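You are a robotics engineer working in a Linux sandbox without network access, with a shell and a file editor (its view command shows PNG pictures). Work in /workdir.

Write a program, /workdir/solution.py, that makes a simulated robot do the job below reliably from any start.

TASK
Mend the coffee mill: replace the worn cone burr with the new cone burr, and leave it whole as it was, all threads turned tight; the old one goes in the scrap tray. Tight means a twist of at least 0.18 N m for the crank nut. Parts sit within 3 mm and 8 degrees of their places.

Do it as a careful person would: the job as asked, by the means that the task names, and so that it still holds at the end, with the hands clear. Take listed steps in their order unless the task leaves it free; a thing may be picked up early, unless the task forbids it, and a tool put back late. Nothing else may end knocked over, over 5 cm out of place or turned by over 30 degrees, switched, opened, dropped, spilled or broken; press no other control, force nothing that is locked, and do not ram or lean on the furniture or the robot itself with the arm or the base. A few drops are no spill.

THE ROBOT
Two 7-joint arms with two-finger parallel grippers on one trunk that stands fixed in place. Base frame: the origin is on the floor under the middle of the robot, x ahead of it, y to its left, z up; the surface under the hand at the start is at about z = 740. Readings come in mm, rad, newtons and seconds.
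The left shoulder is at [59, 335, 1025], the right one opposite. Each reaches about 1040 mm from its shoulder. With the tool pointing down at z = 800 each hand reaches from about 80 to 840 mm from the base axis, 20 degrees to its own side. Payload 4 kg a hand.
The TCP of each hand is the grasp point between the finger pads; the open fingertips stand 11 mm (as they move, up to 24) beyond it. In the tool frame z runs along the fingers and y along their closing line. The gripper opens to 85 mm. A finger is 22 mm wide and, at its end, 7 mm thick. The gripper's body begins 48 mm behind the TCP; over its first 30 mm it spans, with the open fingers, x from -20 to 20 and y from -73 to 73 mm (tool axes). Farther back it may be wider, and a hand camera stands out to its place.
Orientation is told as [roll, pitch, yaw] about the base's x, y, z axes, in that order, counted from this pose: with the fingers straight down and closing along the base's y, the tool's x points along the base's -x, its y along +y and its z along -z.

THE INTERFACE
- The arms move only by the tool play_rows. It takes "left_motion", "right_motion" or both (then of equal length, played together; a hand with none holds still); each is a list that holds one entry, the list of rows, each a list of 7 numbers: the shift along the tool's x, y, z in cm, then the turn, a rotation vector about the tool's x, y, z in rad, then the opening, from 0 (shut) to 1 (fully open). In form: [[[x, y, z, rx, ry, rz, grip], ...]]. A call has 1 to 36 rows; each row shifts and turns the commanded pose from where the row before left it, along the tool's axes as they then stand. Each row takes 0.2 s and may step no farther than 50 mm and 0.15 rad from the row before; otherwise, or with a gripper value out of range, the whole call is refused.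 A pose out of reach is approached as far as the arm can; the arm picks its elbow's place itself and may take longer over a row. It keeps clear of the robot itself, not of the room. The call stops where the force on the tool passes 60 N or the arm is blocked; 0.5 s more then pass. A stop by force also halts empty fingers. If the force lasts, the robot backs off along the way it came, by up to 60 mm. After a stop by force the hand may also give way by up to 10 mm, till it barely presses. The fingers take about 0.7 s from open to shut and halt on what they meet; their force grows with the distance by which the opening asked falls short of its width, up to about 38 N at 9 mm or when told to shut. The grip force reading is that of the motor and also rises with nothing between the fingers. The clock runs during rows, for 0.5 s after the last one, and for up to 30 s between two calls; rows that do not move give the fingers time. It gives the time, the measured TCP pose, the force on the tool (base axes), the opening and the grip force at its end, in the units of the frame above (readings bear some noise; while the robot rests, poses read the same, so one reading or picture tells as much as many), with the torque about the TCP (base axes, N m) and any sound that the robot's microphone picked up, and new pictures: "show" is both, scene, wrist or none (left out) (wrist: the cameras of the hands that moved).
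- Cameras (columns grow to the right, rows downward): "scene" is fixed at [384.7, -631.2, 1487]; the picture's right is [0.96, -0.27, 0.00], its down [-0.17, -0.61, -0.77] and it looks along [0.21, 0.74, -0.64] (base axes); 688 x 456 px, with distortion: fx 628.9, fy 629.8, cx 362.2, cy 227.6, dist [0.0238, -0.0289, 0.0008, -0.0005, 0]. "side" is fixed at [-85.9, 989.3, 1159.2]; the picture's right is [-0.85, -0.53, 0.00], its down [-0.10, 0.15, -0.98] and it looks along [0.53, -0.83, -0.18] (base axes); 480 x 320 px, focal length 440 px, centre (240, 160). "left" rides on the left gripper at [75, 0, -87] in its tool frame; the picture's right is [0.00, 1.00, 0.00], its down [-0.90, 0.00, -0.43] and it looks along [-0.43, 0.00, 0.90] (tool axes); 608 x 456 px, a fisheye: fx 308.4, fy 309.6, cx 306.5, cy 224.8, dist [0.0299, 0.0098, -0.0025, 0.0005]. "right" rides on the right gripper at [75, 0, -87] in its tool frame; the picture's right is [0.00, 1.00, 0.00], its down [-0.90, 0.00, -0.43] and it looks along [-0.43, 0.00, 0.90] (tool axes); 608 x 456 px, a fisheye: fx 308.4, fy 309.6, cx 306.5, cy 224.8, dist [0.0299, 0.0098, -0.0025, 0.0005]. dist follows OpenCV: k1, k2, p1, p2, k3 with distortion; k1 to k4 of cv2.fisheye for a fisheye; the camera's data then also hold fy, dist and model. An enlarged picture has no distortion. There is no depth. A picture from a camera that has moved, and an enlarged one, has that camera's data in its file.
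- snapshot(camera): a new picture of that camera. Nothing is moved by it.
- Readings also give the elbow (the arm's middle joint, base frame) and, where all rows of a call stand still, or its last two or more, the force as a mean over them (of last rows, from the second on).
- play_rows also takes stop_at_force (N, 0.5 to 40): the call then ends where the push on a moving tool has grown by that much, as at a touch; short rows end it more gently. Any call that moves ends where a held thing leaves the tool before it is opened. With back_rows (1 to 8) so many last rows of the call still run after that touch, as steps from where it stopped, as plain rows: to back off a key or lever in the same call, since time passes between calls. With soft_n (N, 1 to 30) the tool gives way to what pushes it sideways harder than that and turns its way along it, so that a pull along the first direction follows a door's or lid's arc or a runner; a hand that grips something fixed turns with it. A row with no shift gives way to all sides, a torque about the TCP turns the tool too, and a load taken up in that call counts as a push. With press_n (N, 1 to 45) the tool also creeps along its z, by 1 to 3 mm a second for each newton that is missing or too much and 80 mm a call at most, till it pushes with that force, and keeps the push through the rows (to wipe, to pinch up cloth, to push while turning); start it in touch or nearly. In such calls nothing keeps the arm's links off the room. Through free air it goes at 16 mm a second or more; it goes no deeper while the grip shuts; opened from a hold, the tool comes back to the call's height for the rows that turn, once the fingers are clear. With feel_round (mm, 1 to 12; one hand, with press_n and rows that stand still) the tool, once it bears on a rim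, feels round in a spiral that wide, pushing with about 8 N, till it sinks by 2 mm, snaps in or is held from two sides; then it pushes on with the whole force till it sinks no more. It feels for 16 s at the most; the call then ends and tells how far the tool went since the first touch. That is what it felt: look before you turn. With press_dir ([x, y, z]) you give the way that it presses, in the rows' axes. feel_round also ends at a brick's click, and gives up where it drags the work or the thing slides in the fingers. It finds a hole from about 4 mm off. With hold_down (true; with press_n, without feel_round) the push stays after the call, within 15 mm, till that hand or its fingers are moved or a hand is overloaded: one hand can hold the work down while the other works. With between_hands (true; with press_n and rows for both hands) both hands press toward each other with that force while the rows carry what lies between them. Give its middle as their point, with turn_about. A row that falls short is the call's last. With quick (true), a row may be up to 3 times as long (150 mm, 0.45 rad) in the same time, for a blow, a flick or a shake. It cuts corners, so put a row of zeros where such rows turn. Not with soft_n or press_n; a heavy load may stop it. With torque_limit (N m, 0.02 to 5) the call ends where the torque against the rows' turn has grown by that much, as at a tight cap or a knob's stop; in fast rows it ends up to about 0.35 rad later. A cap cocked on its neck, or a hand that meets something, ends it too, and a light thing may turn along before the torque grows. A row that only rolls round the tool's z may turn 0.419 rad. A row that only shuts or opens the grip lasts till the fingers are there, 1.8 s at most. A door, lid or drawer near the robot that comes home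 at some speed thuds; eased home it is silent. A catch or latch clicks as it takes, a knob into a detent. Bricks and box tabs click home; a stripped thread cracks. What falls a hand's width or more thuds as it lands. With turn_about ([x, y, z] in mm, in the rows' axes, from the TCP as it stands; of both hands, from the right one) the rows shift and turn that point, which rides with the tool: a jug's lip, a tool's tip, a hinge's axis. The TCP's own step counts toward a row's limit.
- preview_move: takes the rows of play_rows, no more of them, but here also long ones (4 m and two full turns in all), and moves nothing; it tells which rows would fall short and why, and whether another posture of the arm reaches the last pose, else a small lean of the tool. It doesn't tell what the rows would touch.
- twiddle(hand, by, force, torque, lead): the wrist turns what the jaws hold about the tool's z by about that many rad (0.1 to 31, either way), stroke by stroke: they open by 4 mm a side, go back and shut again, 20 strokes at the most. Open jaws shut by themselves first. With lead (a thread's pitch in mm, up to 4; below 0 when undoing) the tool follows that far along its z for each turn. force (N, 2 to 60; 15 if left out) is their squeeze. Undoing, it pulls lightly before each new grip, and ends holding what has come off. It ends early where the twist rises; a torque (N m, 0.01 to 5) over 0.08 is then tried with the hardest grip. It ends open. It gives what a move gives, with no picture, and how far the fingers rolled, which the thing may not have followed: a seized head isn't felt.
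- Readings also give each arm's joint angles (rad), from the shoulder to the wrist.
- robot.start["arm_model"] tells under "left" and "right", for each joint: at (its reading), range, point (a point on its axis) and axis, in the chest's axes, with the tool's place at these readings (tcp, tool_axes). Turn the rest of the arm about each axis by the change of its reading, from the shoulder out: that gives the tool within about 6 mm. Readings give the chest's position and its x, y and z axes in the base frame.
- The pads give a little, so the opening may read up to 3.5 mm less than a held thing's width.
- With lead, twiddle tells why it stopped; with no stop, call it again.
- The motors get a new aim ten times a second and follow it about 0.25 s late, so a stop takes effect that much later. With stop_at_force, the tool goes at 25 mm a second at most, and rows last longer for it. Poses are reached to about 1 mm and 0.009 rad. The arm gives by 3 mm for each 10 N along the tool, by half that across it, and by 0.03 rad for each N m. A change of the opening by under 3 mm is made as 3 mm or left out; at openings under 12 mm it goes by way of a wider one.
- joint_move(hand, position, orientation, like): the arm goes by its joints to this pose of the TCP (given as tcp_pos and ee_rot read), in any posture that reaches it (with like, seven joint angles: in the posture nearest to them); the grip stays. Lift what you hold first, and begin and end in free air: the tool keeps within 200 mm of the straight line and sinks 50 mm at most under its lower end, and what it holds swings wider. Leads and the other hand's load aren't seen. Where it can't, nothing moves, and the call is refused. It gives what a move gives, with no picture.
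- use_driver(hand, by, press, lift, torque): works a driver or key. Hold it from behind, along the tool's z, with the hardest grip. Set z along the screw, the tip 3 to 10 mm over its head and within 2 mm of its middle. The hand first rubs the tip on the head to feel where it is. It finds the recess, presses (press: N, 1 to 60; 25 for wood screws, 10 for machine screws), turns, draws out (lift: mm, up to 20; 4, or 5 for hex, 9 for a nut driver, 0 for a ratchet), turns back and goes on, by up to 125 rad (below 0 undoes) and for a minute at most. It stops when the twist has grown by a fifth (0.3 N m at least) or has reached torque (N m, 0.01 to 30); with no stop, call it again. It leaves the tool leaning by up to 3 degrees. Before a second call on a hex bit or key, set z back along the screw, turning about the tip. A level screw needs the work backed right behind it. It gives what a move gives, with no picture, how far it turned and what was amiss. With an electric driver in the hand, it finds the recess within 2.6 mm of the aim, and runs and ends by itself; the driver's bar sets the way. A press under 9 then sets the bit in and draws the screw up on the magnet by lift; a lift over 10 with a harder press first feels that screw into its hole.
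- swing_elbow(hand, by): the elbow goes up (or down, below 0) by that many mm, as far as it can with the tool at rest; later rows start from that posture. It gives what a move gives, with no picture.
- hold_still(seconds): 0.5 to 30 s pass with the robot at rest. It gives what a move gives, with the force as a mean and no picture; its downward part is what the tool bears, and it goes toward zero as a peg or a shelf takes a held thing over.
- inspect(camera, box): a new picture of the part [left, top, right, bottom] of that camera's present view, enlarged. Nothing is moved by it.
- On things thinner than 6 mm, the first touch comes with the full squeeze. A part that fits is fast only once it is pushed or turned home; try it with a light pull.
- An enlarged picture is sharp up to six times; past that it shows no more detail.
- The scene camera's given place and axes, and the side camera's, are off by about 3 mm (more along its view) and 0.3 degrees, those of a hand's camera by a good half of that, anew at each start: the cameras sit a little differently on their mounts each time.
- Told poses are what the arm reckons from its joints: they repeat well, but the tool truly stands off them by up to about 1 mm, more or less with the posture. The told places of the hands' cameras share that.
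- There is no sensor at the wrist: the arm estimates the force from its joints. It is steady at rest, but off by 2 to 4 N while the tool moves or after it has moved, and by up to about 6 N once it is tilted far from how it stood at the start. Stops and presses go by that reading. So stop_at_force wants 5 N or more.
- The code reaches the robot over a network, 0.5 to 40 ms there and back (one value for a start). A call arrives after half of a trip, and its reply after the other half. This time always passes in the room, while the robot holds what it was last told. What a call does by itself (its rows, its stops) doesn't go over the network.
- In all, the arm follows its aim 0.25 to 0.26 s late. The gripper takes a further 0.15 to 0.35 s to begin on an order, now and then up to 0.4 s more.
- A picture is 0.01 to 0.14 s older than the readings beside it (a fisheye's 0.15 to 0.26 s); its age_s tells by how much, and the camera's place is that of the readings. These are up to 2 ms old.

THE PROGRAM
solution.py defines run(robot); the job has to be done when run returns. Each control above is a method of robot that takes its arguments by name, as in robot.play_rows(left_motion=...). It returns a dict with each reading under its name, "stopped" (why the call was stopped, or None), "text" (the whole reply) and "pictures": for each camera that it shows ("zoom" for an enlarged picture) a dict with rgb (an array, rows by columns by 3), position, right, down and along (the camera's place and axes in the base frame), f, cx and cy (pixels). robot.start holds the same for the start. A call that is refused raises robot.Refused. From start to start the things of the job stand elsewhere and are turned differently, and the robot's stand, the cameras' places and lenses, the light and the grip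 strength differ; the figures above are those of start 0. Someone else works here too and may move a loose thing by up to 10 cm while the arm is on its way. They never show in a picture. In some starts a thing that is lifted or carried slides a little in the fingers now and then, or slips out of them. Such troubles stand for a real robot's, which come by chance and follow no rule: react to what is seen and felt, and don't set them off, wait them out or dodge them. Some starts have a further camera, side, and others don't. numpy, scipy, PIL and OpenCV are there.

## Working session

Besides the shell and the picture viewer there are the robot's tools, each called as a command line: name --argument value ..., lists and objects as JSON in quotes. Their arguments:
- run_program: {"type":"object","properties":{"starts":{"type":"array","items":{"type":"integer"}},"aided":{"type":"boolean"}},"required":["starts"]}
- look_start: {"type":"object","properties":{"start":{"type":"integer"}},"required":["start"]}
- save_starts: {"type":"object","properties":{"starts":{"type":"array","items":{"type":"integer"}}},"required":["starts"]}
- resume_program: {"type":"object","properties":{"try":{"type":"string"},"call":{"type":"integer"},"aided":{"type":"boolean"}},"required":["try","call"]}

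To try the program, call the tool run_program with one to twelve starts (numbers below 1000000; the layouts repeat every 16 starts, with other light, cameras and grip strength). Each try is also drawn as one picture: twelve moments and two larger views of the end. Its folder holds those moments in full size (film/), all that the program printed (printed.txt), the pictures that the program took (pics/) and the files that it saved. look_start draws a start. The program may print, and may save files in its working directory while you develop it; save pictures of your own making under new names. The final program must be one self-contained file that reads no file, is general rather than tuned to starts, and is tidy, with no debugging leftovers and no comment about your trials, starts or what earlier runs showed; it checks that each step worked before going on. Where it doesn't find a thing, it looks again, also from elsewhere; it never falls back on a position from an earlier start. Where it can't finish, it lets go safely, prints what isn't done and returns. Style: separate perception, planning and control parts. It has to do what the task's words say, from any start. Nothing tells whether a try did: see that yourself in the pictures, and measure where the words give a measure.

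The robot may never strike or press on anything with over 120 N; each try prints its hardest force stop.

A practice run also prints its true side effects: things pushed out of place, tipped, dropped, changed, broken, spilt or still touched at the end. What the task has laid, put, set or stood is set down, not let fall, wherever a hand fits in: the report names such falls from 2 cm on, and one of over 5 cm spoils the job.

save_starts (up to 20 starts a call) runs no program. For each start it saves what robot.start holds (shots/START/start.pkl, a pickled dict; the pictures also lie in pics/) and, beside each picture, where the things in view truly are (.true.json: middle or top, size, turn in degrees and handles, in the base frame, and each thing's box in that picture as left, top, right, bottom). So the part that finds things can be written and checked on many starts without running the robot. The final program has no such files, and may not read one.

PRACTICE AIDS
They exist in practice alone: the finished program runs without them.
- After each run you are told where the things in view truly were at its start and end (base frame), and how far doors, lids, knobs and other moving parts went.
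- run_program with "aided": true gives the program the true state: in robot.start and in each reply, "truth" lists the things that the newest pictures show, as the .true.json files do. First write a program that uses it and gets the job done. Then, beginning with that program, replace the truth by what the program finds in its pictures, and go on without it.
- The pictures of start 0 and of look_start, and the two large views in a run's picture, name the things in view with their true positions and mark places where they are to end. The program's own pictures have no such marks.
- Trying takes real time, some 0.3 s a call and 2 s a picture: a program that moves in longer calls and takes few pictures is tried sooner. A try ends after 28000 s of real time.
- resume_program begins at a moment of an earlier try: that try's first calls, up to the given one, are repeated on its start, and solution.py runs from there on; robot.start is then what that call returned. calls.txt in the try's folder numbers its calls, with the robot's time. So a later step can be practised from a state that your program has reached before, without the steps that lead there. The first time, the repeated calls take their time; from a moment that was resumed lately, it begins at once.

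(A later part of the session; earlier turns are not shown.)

```bash
cd /workdir && sed -n 1,480p solution.py
```

```text
"""Replaces the worn cone burr of a coffee mill with the new one.

The crank nut, the crank, the hopper and the ring burr come off the shaft and are set down on free places of the
bench. The worn burr goes into the scrap tray, the new one onto the shaft, and the rest goes back as it was.
Every place is measured with the hand cameras just before it is needed. Lengths are in mm, angles in rad and forces
in N, in the robot's base frame unless said otherwise.
"""

import collections
import contextlib
import copy
import functools
import itertools
from dataclasses import dataclass, replace
from typing import NamedTuple

import cv2
import numpy as np
from scipy.optimize import least_squares
from scipy.spatial.transform import Rotation


class Setback(Exception):
    """A step did not work."""


# ----------------------------------------------------------------------------------------------------------------------
# Geometry
# ----------------------------------------------------------------------------------------------------------------------

UP = np.array([0.0, 0.0, 1.0])


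def wrap(angle, period=2 * np.pi):
    """The equivalent angle nearest to zero."""
    return (angle + period / 2) % period - period / 2


def direction(azimuth):
    return np.array([np.cos(azimuth), np.sin(azimuth), 0.0])


def azimuth_of(vector):
    return float(np.arctan2(vector[1], vector[0]))


def at_height(point, z):
    return np.array([point[0], point[1], z], float)


def level_distance(a, b):
    return float(np.hypot(a[0] - b[0], a[1] - b[1]))


def turn(vector):
    """The matrix of a rotation vector."""
    return Rotation.from_rotvec(vector).as_matrix()


class Attitude(NamedTuple):
    """How a hand is turned: where its camera side faces, how far its fingers lean that way, how it rolls sideways."""
    heading: float
    lean: float
    roll: float = 0.0

    @classmethod
    def of(cls, axes, near_heading):
        heading = near_heading + wrap(azimuth_of(axes[:, 1]) + np.pi / 2 - near_heading)
        return cls(heading, float(np.arctan2(axes[2, 0], -axes[2, 2])), float(-np.arcsin(axes[2, 1])))

    @property
    def axes(self):
        return (turn(UP * self.heading) @ turn([self.roll, 0.0, 0.0]) @ turn([0.0, -self.lean, 0.0])
                @ np.diag([1.0, -1.0, -1.0]))


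class Pose:
    """Where a part stands: the middle of its foot, its turn about the vertical, its tilt (a rotation vector)."""

    def __init__(self, foot, yaw=0.0, tilt=(0.0, 0.0, 0.0), quality=0.0):
        self.foot, self.yaw, self.tilt = np.array(foot, float), yaw, np.array(tilt, float)
        self.quality = quality

    @property
    def axes(self):
        return turn(self.tilt) @ turn(UP * self.yaw)

    def place(self, points):
        """Points of the part's own frame in the base frame."""
        return self.foot + np.asarray(points, float) @ self.axes.T


def quality_of(pose):
    return pose.quality


# ----------------------------------------------------------------------------------------------------------------------
# Models: the shapes of the mill, its parts, the tray and the finger pads
# ----------------------------------------------------------------------------------------------------------------------

class Outline:
    """The edges of a part: circles (radius, height) and straight lines (two ends).

    A silhouette is matched to the outermost edge near it, any other outline to the strongest."""

    def __init__(self, circles=(), lines=(), silhouette=False):
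        self.circles, self.silhouette = circles, silhouette
        points, tangents = [], []
        angles = np.linspace(0, 2 * np.pi, 120, endpoint=False)
        outward = np.stack([np.cos(angles), np.sin(angles), 0 * angles], -1)
        for radius, height in circles:
            points.append(outward * radius + UP * height)
            tangents.append(np.cross(UP, outward))
        for first, last in lines:
            along = np.subtract(last, first)
            points.append(np.linspace(first, last, 40))
            tangents.append(np.tile(along / np.linalg.norm(along), (40, 1)))
        self.points, self.tangents = np.concatenate(points), np.concatenate(tangents)

    def placed(self, pose):
        axes = pose.axes
        return pose.foot + self.points @ axes.T, self.tangents @ axes.T


def rectangle(half_x, half_y, height, corner=8.0):
    """The sides of a level rectangle, without its corners."""
    a, b = half_x - corner, half_y - corner
    return [((half_x, -b, height), (half_x, b, height)), ((a, half_y, height), (-a, half_y, height)),
            ((-half_x, b, height), (-half_x, -b, height)), ((-a, -half_y, height), (a, -half_y, height))]


def strip(first, last, half_width, height):
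    """The two long edges of a level bar along x."""
    return [((first, -half_width, height), (last, -half_width, height)),
            ((last, half_width, height), (first, half_width, height))]


def box(xs, ys, zs):
    """The corners of a box."""
    return np.array(list(itertools.product(xs, ys, zs)), float)


def turned(*profile, at=0.0):
    """The points of a convex solid of revolution with this profile of (radius, height)."""
    ring = np.array([direction(angle) for angle in np.linspace(0, 2 * np.pi, 36, endpoint=False)])
    return np.concatenate([ring * radius + (at, 0.0, height) for radius, height in profile])


BENCH = 740.0  # rough height of the bench; the other heights count from its top
TRAY_FLOOR = 4.0
PLATE_TOP = 75.0
RIM_TOP = 126.0
SHAFT_TOP = 164.0
CRANK_ARM = 82.0  # from the shaft to the knob
THREAD_PITCH = 1.25
LEAN = 0.66  # a hand that leans so far reaches the mill easily, and its camera looks down on what it holds


class Grip(NamedTuple):
    """How to take a resting part: across width, with the fingertips depth under a point of the part."""
    point: tuple
    depth: float
    width: float


@dataclass(frozen=True, eq=False)
class Part:
    """A part of the mill, in its own frame: the origin under its middle hole, z along the shaft."""
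    name: str
    seat: float  # height of its foot over the bench when it is fitted
    solid: list  # convex pieces
    grips: dict  # by each tilt about its own x at which it can rest
    outline: Outline  # edges of its top
    underside: tuple = ()  # radii of the edges under its foot
    redness: tuple = (0.0, 1.4)  # range of red over green in its colour
    match: float = 0.5  # share of the outline that a picture has to show
    contrast: float = 0.3  # least share of its silhouette that does not mirror the bench's colour
    lean: float = LEAN  # of the hand that holds it
    bar: Outline = None  # edges that show its yaw
    period: float = 0.0  # of its yaw, if that matters

    def points(self):
        return np.concatenate(self.solid)

    @property
    def middle(self):
        return (self.points.min(0) + self.points.max(0)) / 2

    @property
    def radius(self):
        return np.ptp(self.points[:, 0]) / 2

    @property
    def face(self):
        """The height of its topmost edge in the outline."""
        return self.outline.points[:, 2].max()

    def pieces(self, pose):
        return [pose.place(piece) for piece in self.solid]

    def grip(self, tilt):
        """The grip for the nearest tilt at which the part rests by itself."""
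        return self.grips[min(self.grips, key=lambda own: abs(own - tilt))]

    def tilts(self, propped):
        """The tilts at which the part rests by itself and, if propped, those at which it may lean on something."""
        own = np.array([*self.grips])
        leaning = np.arange(-2.0, 2.1, 0.25) if self is CRANK else np.arange(0.0, 3.0, 0.25)
        return [*own, *(tilt for tilt in leaning if propped and np.abs(tilt - own).min() > 0.12)]

    def is_round(self, tilt):
        """Whether the part can be taken from any side when it rests at this tilt."""
        return self is not CRANK and tilt % np.pi == 0


NUT = Part("crank nut", 154, [turned((13, 0), (13, 14.5), (8, 17.7), (2, 19))],
           {0.0: Grip((0, 0, 8), 4.5, 26), np.pi / 2: Grip((0, 0, 15), 10, 26), np.pi: Grip((0, 0, 5), 8, 26)},
           Outline([(12.7, 14.5)]), underside=(12.3, 5.3), redness=(1.2, 9.0), match=0.15, lean=0.0)
CRANK = Part("crank", 144, [turned((11, 0), (11, 10)), box((0, 88), (-7, 7), (0, 7)),
                            turned((6, 8), (11, 15), (13, 23), (11.5, 31), (7, 38), at=CRANK_ARM)],
             {0.0: Grip((CRANK_ARM, 0, 23), 11, 26), 1.34: Grip((CRANK_ARM, 0, 28), 9.5, 26),
              -1.34: Grip((CRANK_ARM, 0, 28), 9.5, 26)},
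             Outline([(5.42, 10), (10.32, 10), (11.08, 9.3)]),
             bar=Outline(lines=strip(16, 62, 7.0, 8), silhouette=True), period=2 * np.pi)
HOPPER = Part("hopper", 86, [turned((30, 0), (30, 10)), turned((30, 10), (45, 40)), turned((10, 38), (10, 58))],
              {0.0: Grip((0, 0, 50), 7.5, 20), 1.22: Grip((0, 0, 55), 6, 20), 1.6: Grip((0, 0, 55), 6, 20),
               2.67: Grip((0, 0, 3), 5, 60), np.pi: Grip((0, 0, 3), 5, 60)},
              Outline([(5.84, 58), (9.17, 58), (9.93, 57.3), (44.7, 40)]),
              underside=(29.5,), redness=(1.0, 9.0), match=0.4,
              bar=Outline(lines=strip(14, 41, 5.0, 38) + strip(-41, -14, 5.0, 38), silhouette=True), period=np.pi)
RING = Part("ring burr", 66, [turned((28, 0), (28, 28))],
            {0.0: Grip((0, 0, 20), 8, 56), np.pi / 2: Grip((0, 0, 21), 8, 56), np.pi: Grip((0, 0, 8), 8, 56)},
            Outline([(20.15, 28), (27.08, 28), (28.08, 27.2)]), underside=(27.08, 19.5))
NEW = Part("new cone burr", 66, [turned((17, 0), (17, 2), (8, 26)), turned((8, 26), (8, 39), (7, 40))],
           {0.0: Grip((0, 0, 34), 6, 16), 1.81: Grip((0, 0, 35), 6, 19)},
           Outline([(4.39, 40), (7.09, 40)]), match=0.85, contrast=0.13)
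WORN = replace(NEW, name="worn cone burr", redness=(1.28, 9.0), match=0.65, contrast=0.25)


class Resting(Pose):
    """The pose of a part that rests with its middle over spot, tilted about its own x."""

    def __init__(self, part, spot, yaw, tilt, quality=0.0):
        super().__init__((0, 0, 0), yaw, direction(yaw) * tilt, quality)
        self.spot, self.rest_tilt = spot, tilt
        self.foot = spot - at_height(self.place(part.middle), self.place(part.points)[:, 2].min())


MILL_SOLID = [box((-68, 68), (-68, 68), (0, 10)), box((-62, 62), (-62, 62), (0, PLATE_TOP)),
              turned((4, 0), (4, SHAFT_TOP))]
TRAY_SOLID = ([box((-50, 50), (-42, 42), (0, TRAY_FLOOR))]
              + [box((-50, 50), (side * 39, side * 42), (0, 20)) for side in (1, -1)]
              + [box((side * 47, side * 50), (-42, 42), (0, 20)) for side in (1, -1)])
SHAFT = Outline([(3.02, SHAFT_TOP), (3.98, SHAFT_TOP - 1)])
NUT_MOUTH = Outline([(5.2, 19), (4.1, 18)])  # of an upturned nut
HOPPER_RIM = Outline([(45, RIM_TOP)], silhouette=True)
MILL_WITH_HOPPER = Outline([(45, RIM_TOP)], rectangle(62.1, 62.1, PLATE_TOP), silhouette=True)
MILL_BARE = Outline([(30, PLATE_TOP)], rectangle(62.1, 62.1, PLATE_TOP), silhouette=True)
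TRAY = Outline(lines=rectangle(50, 42.5, 20))
OPEN_PADS = Outline(lines=[((x0, side * y0, z0), (x1, side * y1, z1)) for side in (1, -1)
                           for x0, y0, z0, x1, y1, z1 in [(-11, 43.05, -24, -11, 43.05, 5),
                                                          (-7, 42.6, 10.65, 5, 42.6, 10.65),
                                                          (11, 44.6, -24, 11, 44.6, 5),
                                                          (11, 49.8, -24, 11, 49.8, -2),
                                                          (11, 45.3, -26, 11, 49.0, -26)]])


# ----------------------------------------------------------------------------------------------------------------------
# Perception: cameras, and finding outlines in their pictures
# ----------------------------------------------------------------------------------------------------------------------

class View:
    """A picture with its camera model."""

    def __init__(self, picture):
        self.rgb = picture["rgb"].astype(np.float32)
        self.smooth = cv2.GaussianBlur(self.rgb, (0, 0), 1.0)
        self.axes = np.array([picture["right"], picture["down"], picture["along"]], float)
        self.origin = np.array(picture["position"], float)
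        self.focal = np.array([picture["f"], picture.get("fy", picture["f"])])
        self.middle = np.array([picture["cx"], picture["cy"]])
        self.fisheye = picture["dist"] if picture.get("model") == "fisheye" else None

    def in_frame(self, origin, axes):
        """The same view, told in another frame."""
        view = copy.copy(self)
        view.origin, view.axes = axes.T @ (self.origin - origin), self.axes @ axes
        return view

    def project(self, points):
        local = (np.asarray(points, float) - self.origin) @ self.axes.T
        if self.fisheye is None:
            return local[..., :2] / local[..., 2:] * self.focal + self.middle
        radius = np.maximum(np.hypot(local[..., 0], local[..., 1]), 1e-9)
        angle = np.arctan2(radius, local[..., 2])
        bent = angle * np.polyval([*self.fisheye[::-1], 1.0], angle ** 2)
        return local[..., :2] * (bent / radius)[..., None] * self.focal + self.middle

    def cast(self, points, level):
        """The places on a level plane that these points hide."""
        return self.origin + (points - self.origin) * (self.origin[2] - level) / (self.origin[2] - points[..., 2:])

    def pixel_size(self, point):
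        return np.linalg.norm(point - self.origin) / self.focal[0]

    def sample(self, points, image=None, border=cv2.BORDER_REPLICATE):
        """The colours at a two-dimensional array of points."""
        pixels = self.project(points).astype(np.float32)
        image = self.smooth if image is None else image
        return cv2.remap(image, pixels[..., 0], pixels[..., 1], cv2.INTER_LINEAR, borderMode=border)

    def plan(self, centre, cells, cell):
        """A level plane through centre, 2 * cells + 1 cells wide; columns run along x, rows along y."""
        blur = 0.4 * cell / self.pixel_size(centre)
        image = cv2.GaussianBlur(self.rgb, (0, 0), blur) if blur > 0.5 else self.rgb
        return self.sample(level_grid(centre, cells, cell), image)


def level_grid(centre, cells, cell):
    """The points of a plan view."""
    steps = np.arange(-cells, cells + 1) * cell
    return np.stack(np.broadcast_arrays(centre[0] + steps[None, :], centre[1] + steps[:, None], centre[2]), -1)


def edge_directions(image, faint=3.0):
    """Each pixel's edge direction as a doubled-angle vector, about 1 long on a clear edge."""
    image = cv2.GaussianBlur(image, (0, 0), 0.8)
    gx, gy = (np.atleast_3d(cv2.Sobel(image, cv2.CV_32F, *order)) / 8 for order in ((1, 0), (0, 1)))
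    xx, yy, xy = (gx * gx).sum(-1), (gy * gy).sum(-1), (gx * gy).sum(-1)
    return np.stack([xx - yy, 2 * xy], -1) / (xx + yy + faint ** 2)[..., None]


def search_level(view, outline, centre, reach, cell, yaws=(0.0,), count=1):
    """The best poses of an upright part whose foot is level with centre and within reach of it."""
    span = int(round(reach / cell))
    half = int(np.linalg.norm(outline.points[:, :2], axis=1).max() / cell) + 3
    layers = {height: edge_directions(view.plan(centre + UP * height, half + span, cell))
              for height in np.unique(outline.points[:, 2])}
    scores = np.zeros((len(yaws), 2 * span + 1, 2 * span + 1))
    for score, yaw in zip(scores, yaws):
        points, tangents = outline.placed(Pose((0, 0, 0), yaw))
        columns, rows = np.round(points[:, :2].T / cell).astype(int) + half
        doubled = 2 * np.arctan2(tangents[:, 1], tangents[:, 0])
        wanted = -np.stack([np.cos(doubled), np.sin(doubled)], -1) / len(points)
        for height, edges in layers.items():
            pattern, mine = np.zeros((2 * half + 1, 2 * half + 1, 2), np.float32), outline.points[:, 2] == height
            np.add.at(pattern, (rows[mine], columns[mine]), wanted[mine])
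            score += cv2.matchTemplate(edges, cv2.GaussianBlur(pattern, (0, 0), 0.55), cv2.TM_CCORR)
    grid, found = level_grid(centre, span, cell), []
    for _ in range(count):
        layer, row, column = np.unravel_index(scores.argmax(), scores.shape)
        found.append(Pose(grid[row, column], float(yaws[layer]), quality=float(scores.max())))
        scores[:, np.linalg.norm(grid - grid[row, column], axis=-1) < 8 * cell] = -1
    return found


def search_poses(view, outline, poses, slack):
    """The one of poses at which the outline lies best on the picture's edges, give or take slack mm."""
    points, tangents = (np.array(item) for item in zip(*(outline.placed(pose) for pose in poses)))
    pixels = max(slack / view.pixel_size(points.mean((0, 1))), 1.0)
    edges = edge_directions(cv2.GaussianBlur(view.rgb, (0, 0), 0.6 * pixels), 3.0 / pixels)
    run = view.project(points + 0.1 * tangents) - view.project(points)
    doubled = 2 * np.arctan2(run[..., 1], run[..., 0])
    seen = view.sample(points, edges, cv2.BORDER_CONSTANT)
    scores = -(seen[..., 0] * np.cos(doubled) + seen[..., 1] * np.sin(doubled)).mean(1)
    best = poses[int(scores.argmax())]
    return Pose(best.foot, best.yaw, best.tilt, float(scores.max()))


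def fit_outline(view, outline, pose, free="xy", windows=(0.9, 0.45, 0.3)):
    """Lays the outline onto the picture's edges. free names what may change: x, y, z, w (yaw), a and b (tilt).

    The quality is the share of the outline that lies on an edge."""
    chosen = ["xyzwab".index(letter) for letter in free]
    state = np.array([*pose.foot, pose.yaw, *pose.tilt[:2]])
    scale = max(1.0, view.pixel_size(pose.foot) / 0.2)

    def pose_of(values):
        state[chosen] = values
        return Pose(state[:3], state[3], (state[4], state[5], 0.0))

    def misses(values, rays):
        points, tangents = outline.placed(pose_of(values))
        across = np.cross(rays, tangents)
        return ((points - view.origin) * across).sum(-1) / np.linalg.norm(across, axis=-1) / scale

    for window in windows:
        pose = pose_of(state[chosen])
        points, tangents = outline.placed(pose)
        normals = np.cross(tangents, view.origin - points)
        normals /= np.linalg.norm(normals, axis=-1, keepdims=True)
        steps = np.linspace(-window, window, 25) * scale
        profiles = view.sample(points[:, None] + normals[:, None] * steps[None, :, None])
        slopes = np.linalg.norm(np.gradient(profiles, steps, axis=1), axis=-1)
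        peaks = slopes.argmax(1)
        if outline.silhouette:
            crests = (slopes > np.roll(slopes, 1, 1)) & (slopes >= np.roll(slopes, -1, 1))
            peaks = (np.arange(len(steps)) * (crests & (slopes > 0.3 * slopes.max(1, keepdims=True)))).argmax(1)
        clear = (peaks > 0) & (peaks < len(steps) - 1) & (slopes.max(1) * view.pixel_size(pose.foot) > 1.5)
        if clear.sum() < 12:
            return pose
        rays = points + normals * steps[peaks][:, None] - view.origin
        result = least_squares(lambda values: misses(values, rays)[clear], state[chosen],
                               loss="cauchy", f_scale=window / 4, x_scale=np.array([1, 1, 1, 0.03, 0.03, 0.03])[chosen])
        state[chosen] = result.x
    pose = pose_of(state[chosen])
    pose.quality = float((np.abs(result.fun) < 0.15).sum() / len(points))
    return pose



# ----------------------------------------------------------------------------------------------------------------------
# Perception: finding and measuring the things of the job
# ----------------------------------------------------------------------------------------------------------------------

def measure_turn(view, part, pose, expected=None):
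    """The pose with the yaw at which the part's arm or bar lies."""
    yaws = np.arange(0, part.period, 0.015) if expected is None else expected + np.arange(-0.5, 0.5, 0.015)
    found = search_poses(view, part.bar, [Pose(pose.foot, yaw, pose.tilt) for yaw in yaws], 0.6)
    fitted = fit_outline(view, part.bar, found, "w", (0.9, 0.6))
    return Pose(pose.foot, fitted.yaw, pose.tilt, found.quality)


def measure_part(view, part, expected, reach, any_height=False):
    """The pose of an upright part within reach of the expected one."""
    cell = max(0.5 if part is NUT else 0.25, view.pixel_size(expected.foot))
    sight = expected.foot + UP * part.face - view.origin
    feet = [expected.foot + sight * stretch for stretch in (np.linspace(-0.06, 0.06, 5) if any_height else [0.0])]
    found = max((search_level(view, part.outline, foot, reach, cell)[0] for foot in feet), key=quality_of)
    free, windows = ("xy", (1.0, 0.8)) if part is NUT else ("xyz", (0.45, 0.3))
    pose = fit_outline(view, part.outline, Pose(found.foot, expected.yaw), free, windows)
    pose.quality *= found.quality > max(0.4, part.match - 0.25)
    if not any_height:
        pose.foot = view.cast(pose.foot + UP * part.face, expected.foot[2] + part.face) - UP * part.face
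    return pose


def is_upturned(view, part, foot):
    """Whether the ring burr or the nut shows the camera the mouth of its underside."""
    if part is RING:
        faces = [Outline([(mouth, RING.face), (27.08, RING.face)]) for mouth in (20.15, 19.5)]
        top, underside = (search_level(view, face, foot, 4, 0.2)[0].quality for face in faces)
        return underside > top
    mouth = fit_outline(view, NUT_MOUTH, search_level(view, NUT_MOUTH, foot, 6, 0.3)[0], "xyz", (0.6, 0.4))
    return mouth.quality > 0.66


def turned_to_knob(view, pose):
    """From above the two ends of a standing crank look alike; the knob is the redder one."""
    def knob_redness(option):
        red, green, _ = np.median(view.plan(option.place((CRANK_ARM, 0, 34)), 3, 2.0), axis=(0, 1))
        return red / max(green, 1.0)

    options = [Resting(CRANK, pose.spot, pose.yaw + half_turn, 0.0, pose.quality) for half_turn in (0, np.pi)]
    return max(options, key=knob_redness)


def measure_shaft(view, expected, reach=10.0):
    """The foot of the mill from the tip of its shaft, or None."""
    found = search_level(view, SHAFT, expected, reach, 0.2)[0]
    pose = fit_outline(view, SHAFT, found, "xy", (0.4, 0.25))
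    return pose.foot if pose.quality > 0.45 else None


def measure_mill(view, outline, expected, reach):
    """The pose of the mill seen from straight above, or None."""
    found = search_level(view, outline, expected, reach, 1.0, np.radians(np.arange(0, 90, 1.5)))[0]
    pose = fit_outline(view, outline, found, "xyzw", (1.5, 1.0, 0.5))
    return pose if found.quality > 0.4 and pose.quality > 0.25 else None


def find_tray(view, centre, reach):
    """The pose of the red tray within reach of centre, or None."""
    for pose in search_level(view, TRAY, centre, reach, 2.0, np.radians(np.arange(0, 180, 4)), count=3):
        red, green, _ = np.median(view.plan(pose.foot + UP * TRAY_FLOOR, 8, 4.0), axis=(0, 1))
        if pose.quality > 0.6 and red > 1.5 * green:
            return pose
    return None
```

```bash
cd /workdir && sed -n 480,960p solution.py
```

```text
def draw(view, layers, centre, cells, cell):
    """Layers of convex solids as the plan view about centre would show them, in two shades by turns."""
    image = np.zeros((2 * cells + 1, 2 * cells + 1), np.uint8)
    for index, pieces in enumerate(layers):
        for piece in pieces:
            spots = (view.cast(piece, centre[2]) - centre)[:, :2] / cell + cells
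            cv2.fillConvexPoly(image, cv2.convexHull(np.int32(16 * spots)), 50 * (1 + index % 2), cv2.LINE_AA, 4)
    return image


def sketch(view, part, pose):
    """The layers in which a part is drawn: its body, then the circles on the end that faces the camera."""
    facing = pose.axes[:, 2] @ (view.origin - pose.foot) / np.linalg.norm(view.origin - pose.foot)
    circles = part.outline.circles if facing > 0.4 else [(radius, 0) for radius in part.underside if facing < -0.4]
    return [part.pieces(pose), *([pose.place(turned(circle))] for circle in sorted(circles, reverse=True))]


def redness(view, part, pose):
    """Red over green within the part's silhouette."""
    plan = (pose.place(part.middle), 40, part.radius / 30)
    red, green, _ = view.plan(*plan)[draw(view, [part.pieces(pose)], *plan) > 0].T
    return np.median(red / np.maximum(green, 1.0))


def has_colour_of(view, part, pose):
    """Tells brass and rust from steel."""
    return part.redness[0] < redness(view, part, pose) < part.redness[1]


def recognise(view, part, spot, reach, others, propped=False, likely_axis=(0.0, 0.0, 0.0)):
    """The resting pose near spot in which the part matches the picture best, leaving out the other things."""
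    cell, cells, centre = part.radius / 30, 48, spot + UP * 12
    span = int(reach / cell)
    edges = edge_directions(view.plan(centre, cells + span, cell))
    edges[cv2.dilate(draw(view, [others], centre, cells + span, cell), np.ones((5, 5))) > 0] = 0
    spots, best = level_grid(spot, span, cell).reshape(-1, 3), Resting(part, spot, 0.0, 0.0)
    for tilt in part.tilts(propped):
        for yaw in [0.0] if part.is_round(tilt) else np.arange(0, 2 * np.pi, 0.07):
            pose = Resting(part, spot, yaw, tilt)
            pattern = edge_directions(np.float32(draw(view, sketch(view, part, pose), centre, cells, cell)))
            scores = cv2.matchTemplate(edges, pattern / np.linalg.norm(pattern, axis=-1).sum(), cv2.TM_CCORR)
            scores += 0.04 * pose.axes[:, 2] @ likely_axis - 0.05 * (tilt not in part.grips)
            if scores.max() > best.quality:
                best = Resting(part, spots[scores.argmax()], yaw, tilt, float(scores.max()))
    best.quality -= 0.1 * (not has_colour_of(view, part, best))
    return best


def tints(view, centre, cells, cell):
    """The plan view as green against purple and red against blue, on a scale that shadows hardly change."""
    image = view.sample(level_grid(centre, cells, cell), border=cv2.BORDER_CONSTANT)
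    red, green, blue = np.moveaxis(np.log(cv2.GaussianBlur(image, (0, 0), 0.7) + 4.0), -1, 0)
    return np.stack([green - (red + blue) / 2, (red - blue) / 2], -1)


def bare_bench(view, centre, cells, cell):
    """Which cells of the plan view show the bare working surface, taken to have the commonest colour."""
    plan = tints(view, centre, cells, cell)
    inner = (slice(cells * 2 // 3, -cells * 2 // 3),) * 2
    return np.linalg.norm(plan - np.median(plan[inner], axis=(0, 1)), axis=-1) < 0.06


class Changes:
    """What a picture shows on the bench that an earlier one from the same place does not."""

    def __init__(self, before, view, level, vacated, known):
        self.view, self.plan, near = view, (np.array([450.0, 0.0, level]), 260, 2.0), np.ones((5, 5))
        now, earlier = tints(view, *self.plan), tints(before, *self.plan)
        excess = now - np.clip(now, cv2.erode(earlier, near), cv2.dilate(earlier, near))
        changed = (np.linalg.norm(excess, axis=-1) > 0.05) | (draw(view, [vacated], *self.plan) > 0)
        self.judged = cv2.dilate(draw(view, [known], *self.plan), near) == 0
        changed &= self.judged & ~bare_bench(view, *self.plan)
        self.mask = cv2.morphologyEx(np.float32(changed), cv2.MORPH_OPEN, np.ones((3, 3)))

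    def spots(self, size):
        """The places of changes of about this size, the plainest first."""
        share, grid, places = cv2.GaussianBlur(self.mask, (0, 0), min(size / 4, 7.0)), level_grid(*self.plan), []
        while share.max() > 0.18 and len(places) < 8:
            places.append(grid.reshape(-1, 3)[share.argmax()])
            share[np.linalg.norm(grid - places[-1], axis=-1) < size + 20] = 0
        return places

    def cover(self, pieces):
        """The share of these pieces' silhouette that lies on changes, not counting up to half on known things."""
        inside = draw(self.view, [pieces], *self.plan) > 0
        return self.mask[inside].sum() / max(self.judged[inside].sum(), inside.sum() / 2, 1)


# ----------------------------------------------------------------------------------------------------------------------
# Planning: reach, holds and free places
# ----------------------------------------------------------------------------------------------------------------------

WRIST, FOREARM, UPPER_ARM = 309.5, 314.3, 420.8  # lengths of the links, from the TCP to the shoulder
ARM_SPAN = (310.0, 732.0)  # least and greatest distance from the shoulder to the wrist
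WRIST_BEND = 1.83
TRUNK_CLEARANCE = 245.0
CROSSING = 200.0  # how far a wrist may go over to the side of the other arm
TRAVEL_HEIGHT = 235.0  # of the TCP over the bench
LEANS = (-0.6, -0.3, 0.0, 0.33, LEAN, 1.0)
AWKWARD = 500.0  # the cost from which a hold is better avoided


def fingertip(width):
    """How far beyond the TCP the fingers end at this opening."""
    return 57.15 * np.sqrt(1 - ((width / 2 - 4.6) / 57.15) ** 2) - 33.0


def lowest_corner(width, axes):
    """The lowest point of the fingers, in the tool frame."""
    return np.array([-11.0 * np.sign(round(axes[2, 0], 1)), 0.0, fingertip(width)])


@functools.cache
def hand_shape(width):
    """Points on the back and the front of a hand that is open around this width, in the tool frame."""
    fingers = width / 2 + 8
    body = [(fingertip(width), -11, 11, fingers + 8), (0, -12, 12, fingers + 14), (-20, -16, 16, fingers + 30),
            (-45, -20, 20, 73), (-75, -38, 38, 73), (-120, -50, 50, 50), (-WRIST, -55, 55, 55)]
    camera = [(-65, 60, 90, 25), (-110, 60, 100, 25)]
    slices = [between for run in (body, camera) for first, last in zip(run, run[1:])
              for between in np.linspace(first, last, min(2 + int(first[0] - last[0]) // 15, 7))]
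    return np.array([(x, y, z) for z, back, front, half in slices for x in (back, front)
                     for y in np.linspace(-half, half, 9)])


def overreach(shoulder, tcp, attitude):
    """By how many mm the wrist would be too far out, too near to the rest of the robot, or bent too far back."""
    fingers = attitude.axes[:, 2]
    wrist = tcp - WRIST * fingers
    span = np.linalg.norm(wrist - shoulder, axis=-1)
    leeway = np.arccos(np.clip((span ** 2 + FOREARM ** 2 - UPPER_ARM ** 2) / (2 * span * FOREARM), -1, 1))
    bend = np.arccos((wrist - shoulder) @ fingers / span) - leeway
    excesses = (ARM_SPAN[0] - span, span - ARM_SPAN[1], TRUNK_CLEARANCE - np.hypot(wrist[..., 0], wrist[..., 1]),
                -np.sign(shoulder[1]) * wrist[..., 1] - CROSSING, (bend - WRIST_BEND) * WRIST)
    return np.maximum(excesses, 0).sum(0)


def upright_ceiling(shoulder, point):
    """The highest place over point for the TCP with the tool straight down."""
    return shoulder[2] - WRIST + np.sqrt(max(ARM_SPAN[1] ** 2 - level_distance(shoulder, point) ** 2, 0.0))


def look_down(shoulder, camera, point):
    """The TCP and the attitude, within reach if possible, that put the hand's camera at point."""
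    outward = azimuth_of(point - shoulder)
    attitudes = [Attitude(outward + askew, lean) for askew in np.arange(-1.5, 1.51, 0.25) for lean in (0.0, 0.33, LEAN)]
    best = min(attitudes, key=lambda attitude: overreach(shoulder, point - attitude.axes @ camera, attitude)
               + abs(attitude.heading - outward) + abs(attitude.lean - 0.33))
    return point - best.axes @ camera, best


@dataclass
class Hold:
    """How a part sits in the hand: its foot in the tool frame, the lean at which it is upright, its yaw to the hand."""
    part: Part
    width: float
    offset: np.ndarray
    lean: float
    twist: float

    @classmethod
    def planned(cls, part, pose, heading, lean=None, tilt=0.0):
        """The hold that comes of gripping the part at pose with a hand of this heading."""
        grip, lean = part.grip(tilt), part.lean if lean is None else lean
        axes = turn(pose.tilt) @ Attitude(heading, lean).axes
        tip = pose.axes @ grip.point - UP * grip.depth
        return cls(part, grip.width, lowest_corner(grip.width, axes) - axes.T @ tip, lean, pose.yaw - heading)

    def tool(self, pose):
        """The TCP and the attitude that bring the part to pose."""
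        heading = pose.yaw - self.twist
        axes = turn(pose.tilt) @ Attitude(heading, self.lean).axes
        return pose.foot - axes @ self.offset, Attitude.of(axes, heading)


def ways_to_take(part, pose, outward):
    """The holds on a resting part with which it can be turned about its own x, each with the pose it is meant for."""
    tilt = pose.rest_tilt
    yaws = np.arange(0, np.pi, 0.2) if part.is_round(tilt) else [pose.yaw]
    for yaw, side, lean in itertools.product(yaws, (1, -1), LEANS):
        if lean * side * np.sin(tilt) < 0.01:
            meant = Resting(part, pose.spot, yaw, tilt)
            heading = outward + wrap(yaw - side * np.pi / 2 - outward)
            yield Hold.planned(part, meant, heading, lean + side * tilt, tilt), meant


def ways_to_push(part, pose, outward):
    """The shut hand, as a hold with the bench 8 mm under its tip, and the ends of its way across a resting part."""
    for side, askew, lean in itertools.product((1, -1), np.arange(-1.5, 1.51, 0.25), LEANS[:-1]):
        way, axes = direction(pose.yaw + side * np.pi / 2), Attitude(0.0, lean).axes
        edge = pose.spot + way * ((pose.place(part.points) - pose.spot) @ way).min()
        ends = [Pose(end, outward + askew) for end in (edge - way * 26, pose.spot + way * 6)]
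        yield Hold(part, 0.0, lowest_corner(0.0, axes) - axes.T @ UP * 8, lean, 0.0), ends


def righted(tilt):
    """The tilt that is left when the hand has swung a part toward upright."""
    return np.sign(tilt) * max(abs(tilt) - (LEANS[-1] - LEANS[0]), 0.0)


def can_right(hold, tilt):
    """Whether the hand can lean as far as it takes to right a part with this hold."""
    return LEANS[0] - 0.01 < hold.lean - np.sin(hold.twist) * righted(tilt) < LEANS[-1] + 0.01


class BenchMap:
    """How high things stand on the bench; whatever is neither bare bench nor known counts as tall."""

    CELL, CELLS, TALL = 4.0, 130, 130.0

    def __init__(self, view, level, obstacles, harmless):
        self.centre = np.array([450.0, 0.0, level])
        plan = (self.centre, self.CELLS, self.CELL)
        self.grid, bare = level_grid(*plan), bare_bench(view, *plan)
        known = cv2.dilate(draw(view, [obstacles + harmless], *plan), np.ones((3, 3))) > 0
        tops = np.float32(~bare & ~known) * self.TALL
        for piece in sorted(obstacles, key=lambda piece: piece[:, 2].max()):
            cv2.fillConvexPoly(tops, cv2.convexHull(self.cells(piece)), piece[:, 2].max() - level + 2)
        self.tops = cv2.dilate(tops, np.ones((3, 3)))
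        self.room = cv2.distanceTransform(np.uint8(bare & (tops == 0)), cv2.DIST_L2, 5) * self.CELL

    def cells(self, points):
        cells = np.round((points - self.centre)[..., :2] / self.CELL).astype(np.int32) + self.CELLS
        return np.clip(cells, 0, 2 * self.CELLS)

    def look_up(self, layer, points):
        cells = self.cells(points)
        return layer[cells[..., 1], cells[..., 0]]

    def awkwardness(self, shoulder, hold, pose):
        """The cost of having the hand on a part at pose: things in its way, reach, wrist twist."""
        tcp, attitude = hold.tool(pose)
        shape = tcp[..., None, :] + hand_shape(hold.width) @ attitude.axes.T
        overlap = np.maximum(self.look_up(self.tops, shape) + self.centre[2] - shape[..., 2], 0)
        raised = tcp + UP * (self.centre[2] + TRAVEL_HEIGHT - tcp[..., 2:])
        strain = overreach(shoulder, tcp - UP * 15, attitude) + overreach(shoulder, raised, attitude)
        outward = np.arctan2(tcp[..., 1] - shoulder[1], tcp[..., 0] - shoulder[0])
        return (25 * np.minimum(overlap.max(-1), 25) + 0.5 * overlap.sum(-1) + 200 * strain
                + 120 * wrap(attitude.heading - outward) ** 2)

    def parking(self, shoulder, holds, start, tilt=0.0):
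        """A free place near start where a part can be set down with the first of holds and taken with the others."""
        part, choices = holds[0].part, []
        spots = self.grid[::3, ::3].reshape(-1, 3)
        spots = spots[self.look_up(self.room, spots) > part.radius + 12]
        if not len(spots):
            raise Setback(f"there is no free place for the {part.name}")
        ways = start + (spots - start)[:, None] * np.linspace(0, 1, 16)[:, None]
        lengths = np.linalg.norm((spots - start)[:, :2], axis=-1)
        costs = (10 * np.maximum(part.radius + 40 - self.look_up(self.room, spots), 0)
                 + lengths * (0.5 + (self.look_up(self.tops, ways) > 0).mean(1)))
        for heading in np.arange(-2.4, 2.41, 0.2):
            poses = Resting(part, spots, heading + holds[0].twist, tilt)
            total = costs + sum(self.awkwardness(shoulder, hold, poses) for hold in holds) / len(holds)
            choices.append((total.min(), Resting(part, spots[total.argmin()], poses.yaw, tilt)))
        return min(choices, key=lambda choice: choice[0])[1]


# ----------------------------------------------------------------------------------------------------------------------
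# Control: the arms and their cameras
# ----------------------------------------------------------------------------------------------------------------------

FULL_OPENING = 85.0


class Hand:
    """One arm, moved by the place of its TCP and its attitude."""

    PLAIN_POSTURE = [0.35, 0.45, 0.0, 1.3, 0.0, 1.4, -0.35]

    def __init__(self, robot, side):
        self.robot, self.side, self.reply = robot, side, robot.start
        self.shoulder = np.add(robot.start["chest position"], robot.start["arm_model"][side]["point"][1])
        self.opening = FULL_OPENING
        self.load = 0.0  # width of what the fingers hold
        self.adopt_upright()

    def read(self, key):
        return self.reply[f"{self.side}_{key}"]

    @property
    def tcp(self):
        return np.array(self.read("tcp_pos"), float)

    @property
    def axes(self):
        return Rotation.from_euler("xyz", self.read("ee_rot")).as_matrix() @ np.diag([-1.0, 1.0, -1.0])

    def outward(self, point):
        """The heading from the shoulder to point."""
        return azimuth_of(point - self.shoulder)

    def adopt(self):
        """Takes the measured pose as the commanded one, after the robot has changed that by itself."""
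        self.aim, self.aim_axes = self.tcp, self.axes
        measured = Attitude.of(self.axes, self.attitude.heading)
        if np.abs(np.subtract(measured, self.attitude)).max() > 0.03:
            self.attitude = measured

    def adopt_upright(self):
        """As adopt, reading from the last joint how far round the upright hand is wound."""
        wound = self.read("joint angles")[6] * (-1 if self.side == "left" else 1)
        self.attitude = Attitude.of(self.axes, self.outward(self.tcp) + wound)
        self.adopt()

    def unfold(self):
        """Brings an arm whose shoulder or forearm is wound far round into the plain posture."""
        if np.abs(self.read("joint angles"))[[0, 4]].max() > 1.5:
            self.travel(self.aim + UP * 60, self.attitude, np.linspace(0.2, 1, 5))
            place = [480.0, float(np.sign(self.shoulder[1]) * 180), 1080.0]
            with contextlib.suppress(self.robot.Refused):
                self.reply = self.robot.joint_move(hand=self.side, position=place, orientation=[0.0, 0.0, np.pi],
                                                   like=self.PLAIN_POSTURE)
                self.adopt_upright()

    def play(self, rows, **options):
        """Plays rows and watches that the load stays in the fingers."""
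        self.reply = self.robot.play_rows(**{f"{self.side}_motion": [rows]}, **options)
        if "left the tool" in (self.reply["stopped"] or "") or self.read("opening") < self.load - 8:
            self.load = 0.0
            self.adopt()
            raise Setback("a part slipped out of the fingers")

    def still_rows(self, count):
        return [[0.0] * 6 + [self.opening / FULL_OPENING]] * count

    def travel(self, tcp, attitude, shares, **options):
        """Plays the straight way to a pose; tells whether the pose was reached."""
        start, first, place, axes = self.aim, np.array(self.attitude), self.aim, self.aim_axes
        for batch in np.array_split(shares, 1 + len(shares) // 34):
            rows = []
            for share in batch:
                self.attitude = Attitude(*(first + (attitude - first) * share))
                next_place, next_axes = start + (tcp - start) * share, self.attitude.axes
                shift, rotation = axes.T @ (next_place - place), Rotation.from_matrix(axes.T @ next_axes).as_rotvec()
                rows.append([*map(float, shift / 10), *map(float, rotation), self.opening / FULL_OPENING])
                place, axes = next_place, next_axes
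            self.play(rows + self.still_rows(2), **options)
            if self.reply["stopped"] or "out of reach" in self.reply["text"]:
                self.adopt()
                return not self.reply["stopped"] and np.linalg.norm(self.tcp - tcp) < 3
        return self.settle(tcp, axes, guarded="stop_at_force" in options)

    def settle(self, tcp, axes, guarded):
        """Corrects the commanded pose by what was measured; tells whether the tool is at tcp.

        A tool that may bear on something is not pushed further down."""
        error = self.tcp - tcp
        if np.linalg.norm(error) > 3:
            may_bear = guarded or np.linalg.norm(self.read("wrist_force")) > 8
            self.aim = tcp + (0.6 * np.clip(at_height(error, 0.0), -3, 3) if may_bear else error)
            self.aim_axes = axes
            return False
        self.aim = tcp + 0.6 * error
        self.aim_axes = turn(0.6 * Rotation.from_matrix(self.axes @ axes.T).as_rotvec()) @ axes
        return True

    def move(self, tcp, attitude=None, opening=None):
        """A free move that starts and ends gently and leaves the hand at rest."""
        attitude = attitude or self.attitude
        self.opening = self.opening if opening is None else min(opening, FULL_OPENING)
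        for _ in range(2):
            turning = np.linalg.norm(np.subtract(attitude, self.attitude))
            count = int(np.ceil(max(2, np.linalg.norm(tcp - self.aim) / 26, turning / 0.08)))
            if self.travel(tcp, attitude, (1 - np.cos(np.pi * np.arange(1, count + 1) / count)) / 2):
                return
            if self.reply["stopped"]:
                raise Setback(f"a move was stopped: {self.reply['stopped']}")
        raise Setback("a pose was not reached")

    def feel(self, tcp, force=7.0, step=5.0):
        """A slow straight move that ends at a touch; tells whether it went all the way."""
        count = int(np.ceil(max(1, np.linalg.norm(tcp - self.aim) / step)))
        return self.travel(tcp, self.attitude, np.arange(1, count + 1) / count, stop_at_force=force)

    def feel_round(self):
        """Pushes down lightly and circles until the held thing sinks in."""
        self.play(self.still_rows(3), press_n=8, feel_round=3, press_dir=[*map(float, self.axes.T @ -UP)])
        self.adopt()

    def grip(self, opening):
        self.opening, self.load = min(opening, FULL_OPENING), 0.0
        self.play(self.still_rows(1))

    def twiddle(self, **options):
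        """Turns what is between the fingers; gives how far they rolled and why they stopped."""
        self.reply = self.robot.twiddle(hand=self.side, **options)
        self.adopt_upright()
        self.load = 0.0
        self.opening = 0.0 if self.read("gripper_force") > 10 else min(self.read("opening"), FULL_OPENING)
        return self.reply["fingers rolled"], self.reply["stopped"] or ""


class Eye:
    """The camera on a hand."""

    def __init__(self, hand):
        self.hand, self.lens = hand, None

    def calibrate(self):
        """Finds where the camera sits on the hand from how the fully open pads appear."""
        picture = self.hand.robot.snapshot(camera=self.hand.side)["pictures"][self.hand.side]
        self.lens = View(picture).in_frame(self.hand.tcp, self.hand.axes)
        shifts = [Pose(shift) for shift in itertools.product(np.arange(-7.0, 7.1), repeat=3)]
        pads = search_poses(self.lens, OPEN_PADS, shifts, 0.6)
        pads = fit_outline(self.lens, OPEN_PADS, pads, "xyz", (0.5, 0.4, 0.3))
        if pads.quality > 0.7:
            self.lens.origin = self.lens.origin - pads.foot
        return pads.quality > 0.7

    def placed(self, picture):
        """The picture as a view from the camera's calibrated place."""
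        view = View(picture)
        view.origin = self.hand.tcp + self.hand.axes @ self.lens.origin
        return view

    def overview(self):
        return self.placed(self.hand.robot.snapshot(camera=self.hand.side)["pictures"][self.hand.side])

    def close_up(self, point, radius):
        """An enlarged view of what is within radius of point."""
        local = self.hand.axes.T @ (point - self.hand.tcp)
        size = np.array(self.lens.rgb.shape[1::-1])
        half = np.clip(radius / self.lens.pixel_size(local), 50, size.min() / 2 - 1)
        middle = np.clip(self.lens.project(local), half, size - half)
        box = [int(value) for value in (*(middle - half), *(middle + half))]
        return self.placed(self.hand.robot.inspect(camera=self.hand.side, box=box)["pictures"]["zoom"])

    def locate(self, part, expected, reach, any_height=False, any_turn=False, check_colour=False):
        """The pose of an upright part within reach of the expected one, or None."""
        radius = np.abs(part.outline.points[:, 0]).max()
        view = self.close_up(expected.foot + UP * part.face, max(radius + 7, 22) + reach)
        pose = measure_part(view, part, expected, reach, any_height)
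        if pose.quality < part.match or check_colour and not has_colour_of(view, part, pose):
            return None
        if part in (RING, NUT) and is_upturned(view, part, pose.foot):
            return None
        if part.bar:
            view = self.close_up(pose.foot + UP * part.face, 70)
            pose = measure_turn(view, part, pose, None if any_turn else expected.yaw)
        return pose

    def recognise(self, part, spot, reach, others, **hints):
        """The likeliest resting pose of a part within reach of spot."""
        view = self.close_up(spot + UP * 12, 1.5 * part.radius + reach)
        pose = recognise(view, part, spot, reach, others, **hints)
        if pose.quality > 0.35:
            pose = recognise(view, part, pose.spot, 6, others, **hints)
        if part in (RING, NUT) and part.is_round(pose.rest_tilt):
            pose = Resting(part, pose.spot, 0.0, np.pi * is_upturned(view, part, pose.spot), pose.quality)
        if part is CRANK and pose.rest_tilt == 0:
            pose = turned_to_knob(view, pose)
        return pose


# ----------------------------------------------------------------------------------------------------------------------
# The job: looking, handling and the order of the work
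# ----------------------------------------------------------------------------------------------------------------------

class Scout:
    """Finds things with the camera of the working hand and keeps what is known of them."""

    VANTAGES = [(0.0, 0.0), (0.0, LEAN), (-130.0, 0.33), (130.0, 0.33)]  # the hand's place sideways, and its lean
    RECOGNISED = 0.47  # the least quality of a resting pose that is believed

    def __init__(self, robot):
        self.hands = [Hand(robot, side) for side in ("left", "right")]
        self.eyes = {}
        self.hand = self.first_hand = self.mill = self.tray = self.spare = self.bench = None
        self.level = BENCH
        self.fitted = [WORN, RING, HOPPER, CRANK, NUT]  # the parts on the shaft, from the bottom up
        self.loose = {}  # the poses of the parts that were seen on the bench
        self.laid_axes = {}  # how the axes of parts point that were laid down but not seen since
        self.turns = {}  # the yaws that parts had on the whole mill
        self.grasps = []  # those tried on stray parts, as (the part's pose, hand, attitude)
        self.first_views = []  # the bench from each vantage, before anything was touched

    @property
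    def eye(self):
```

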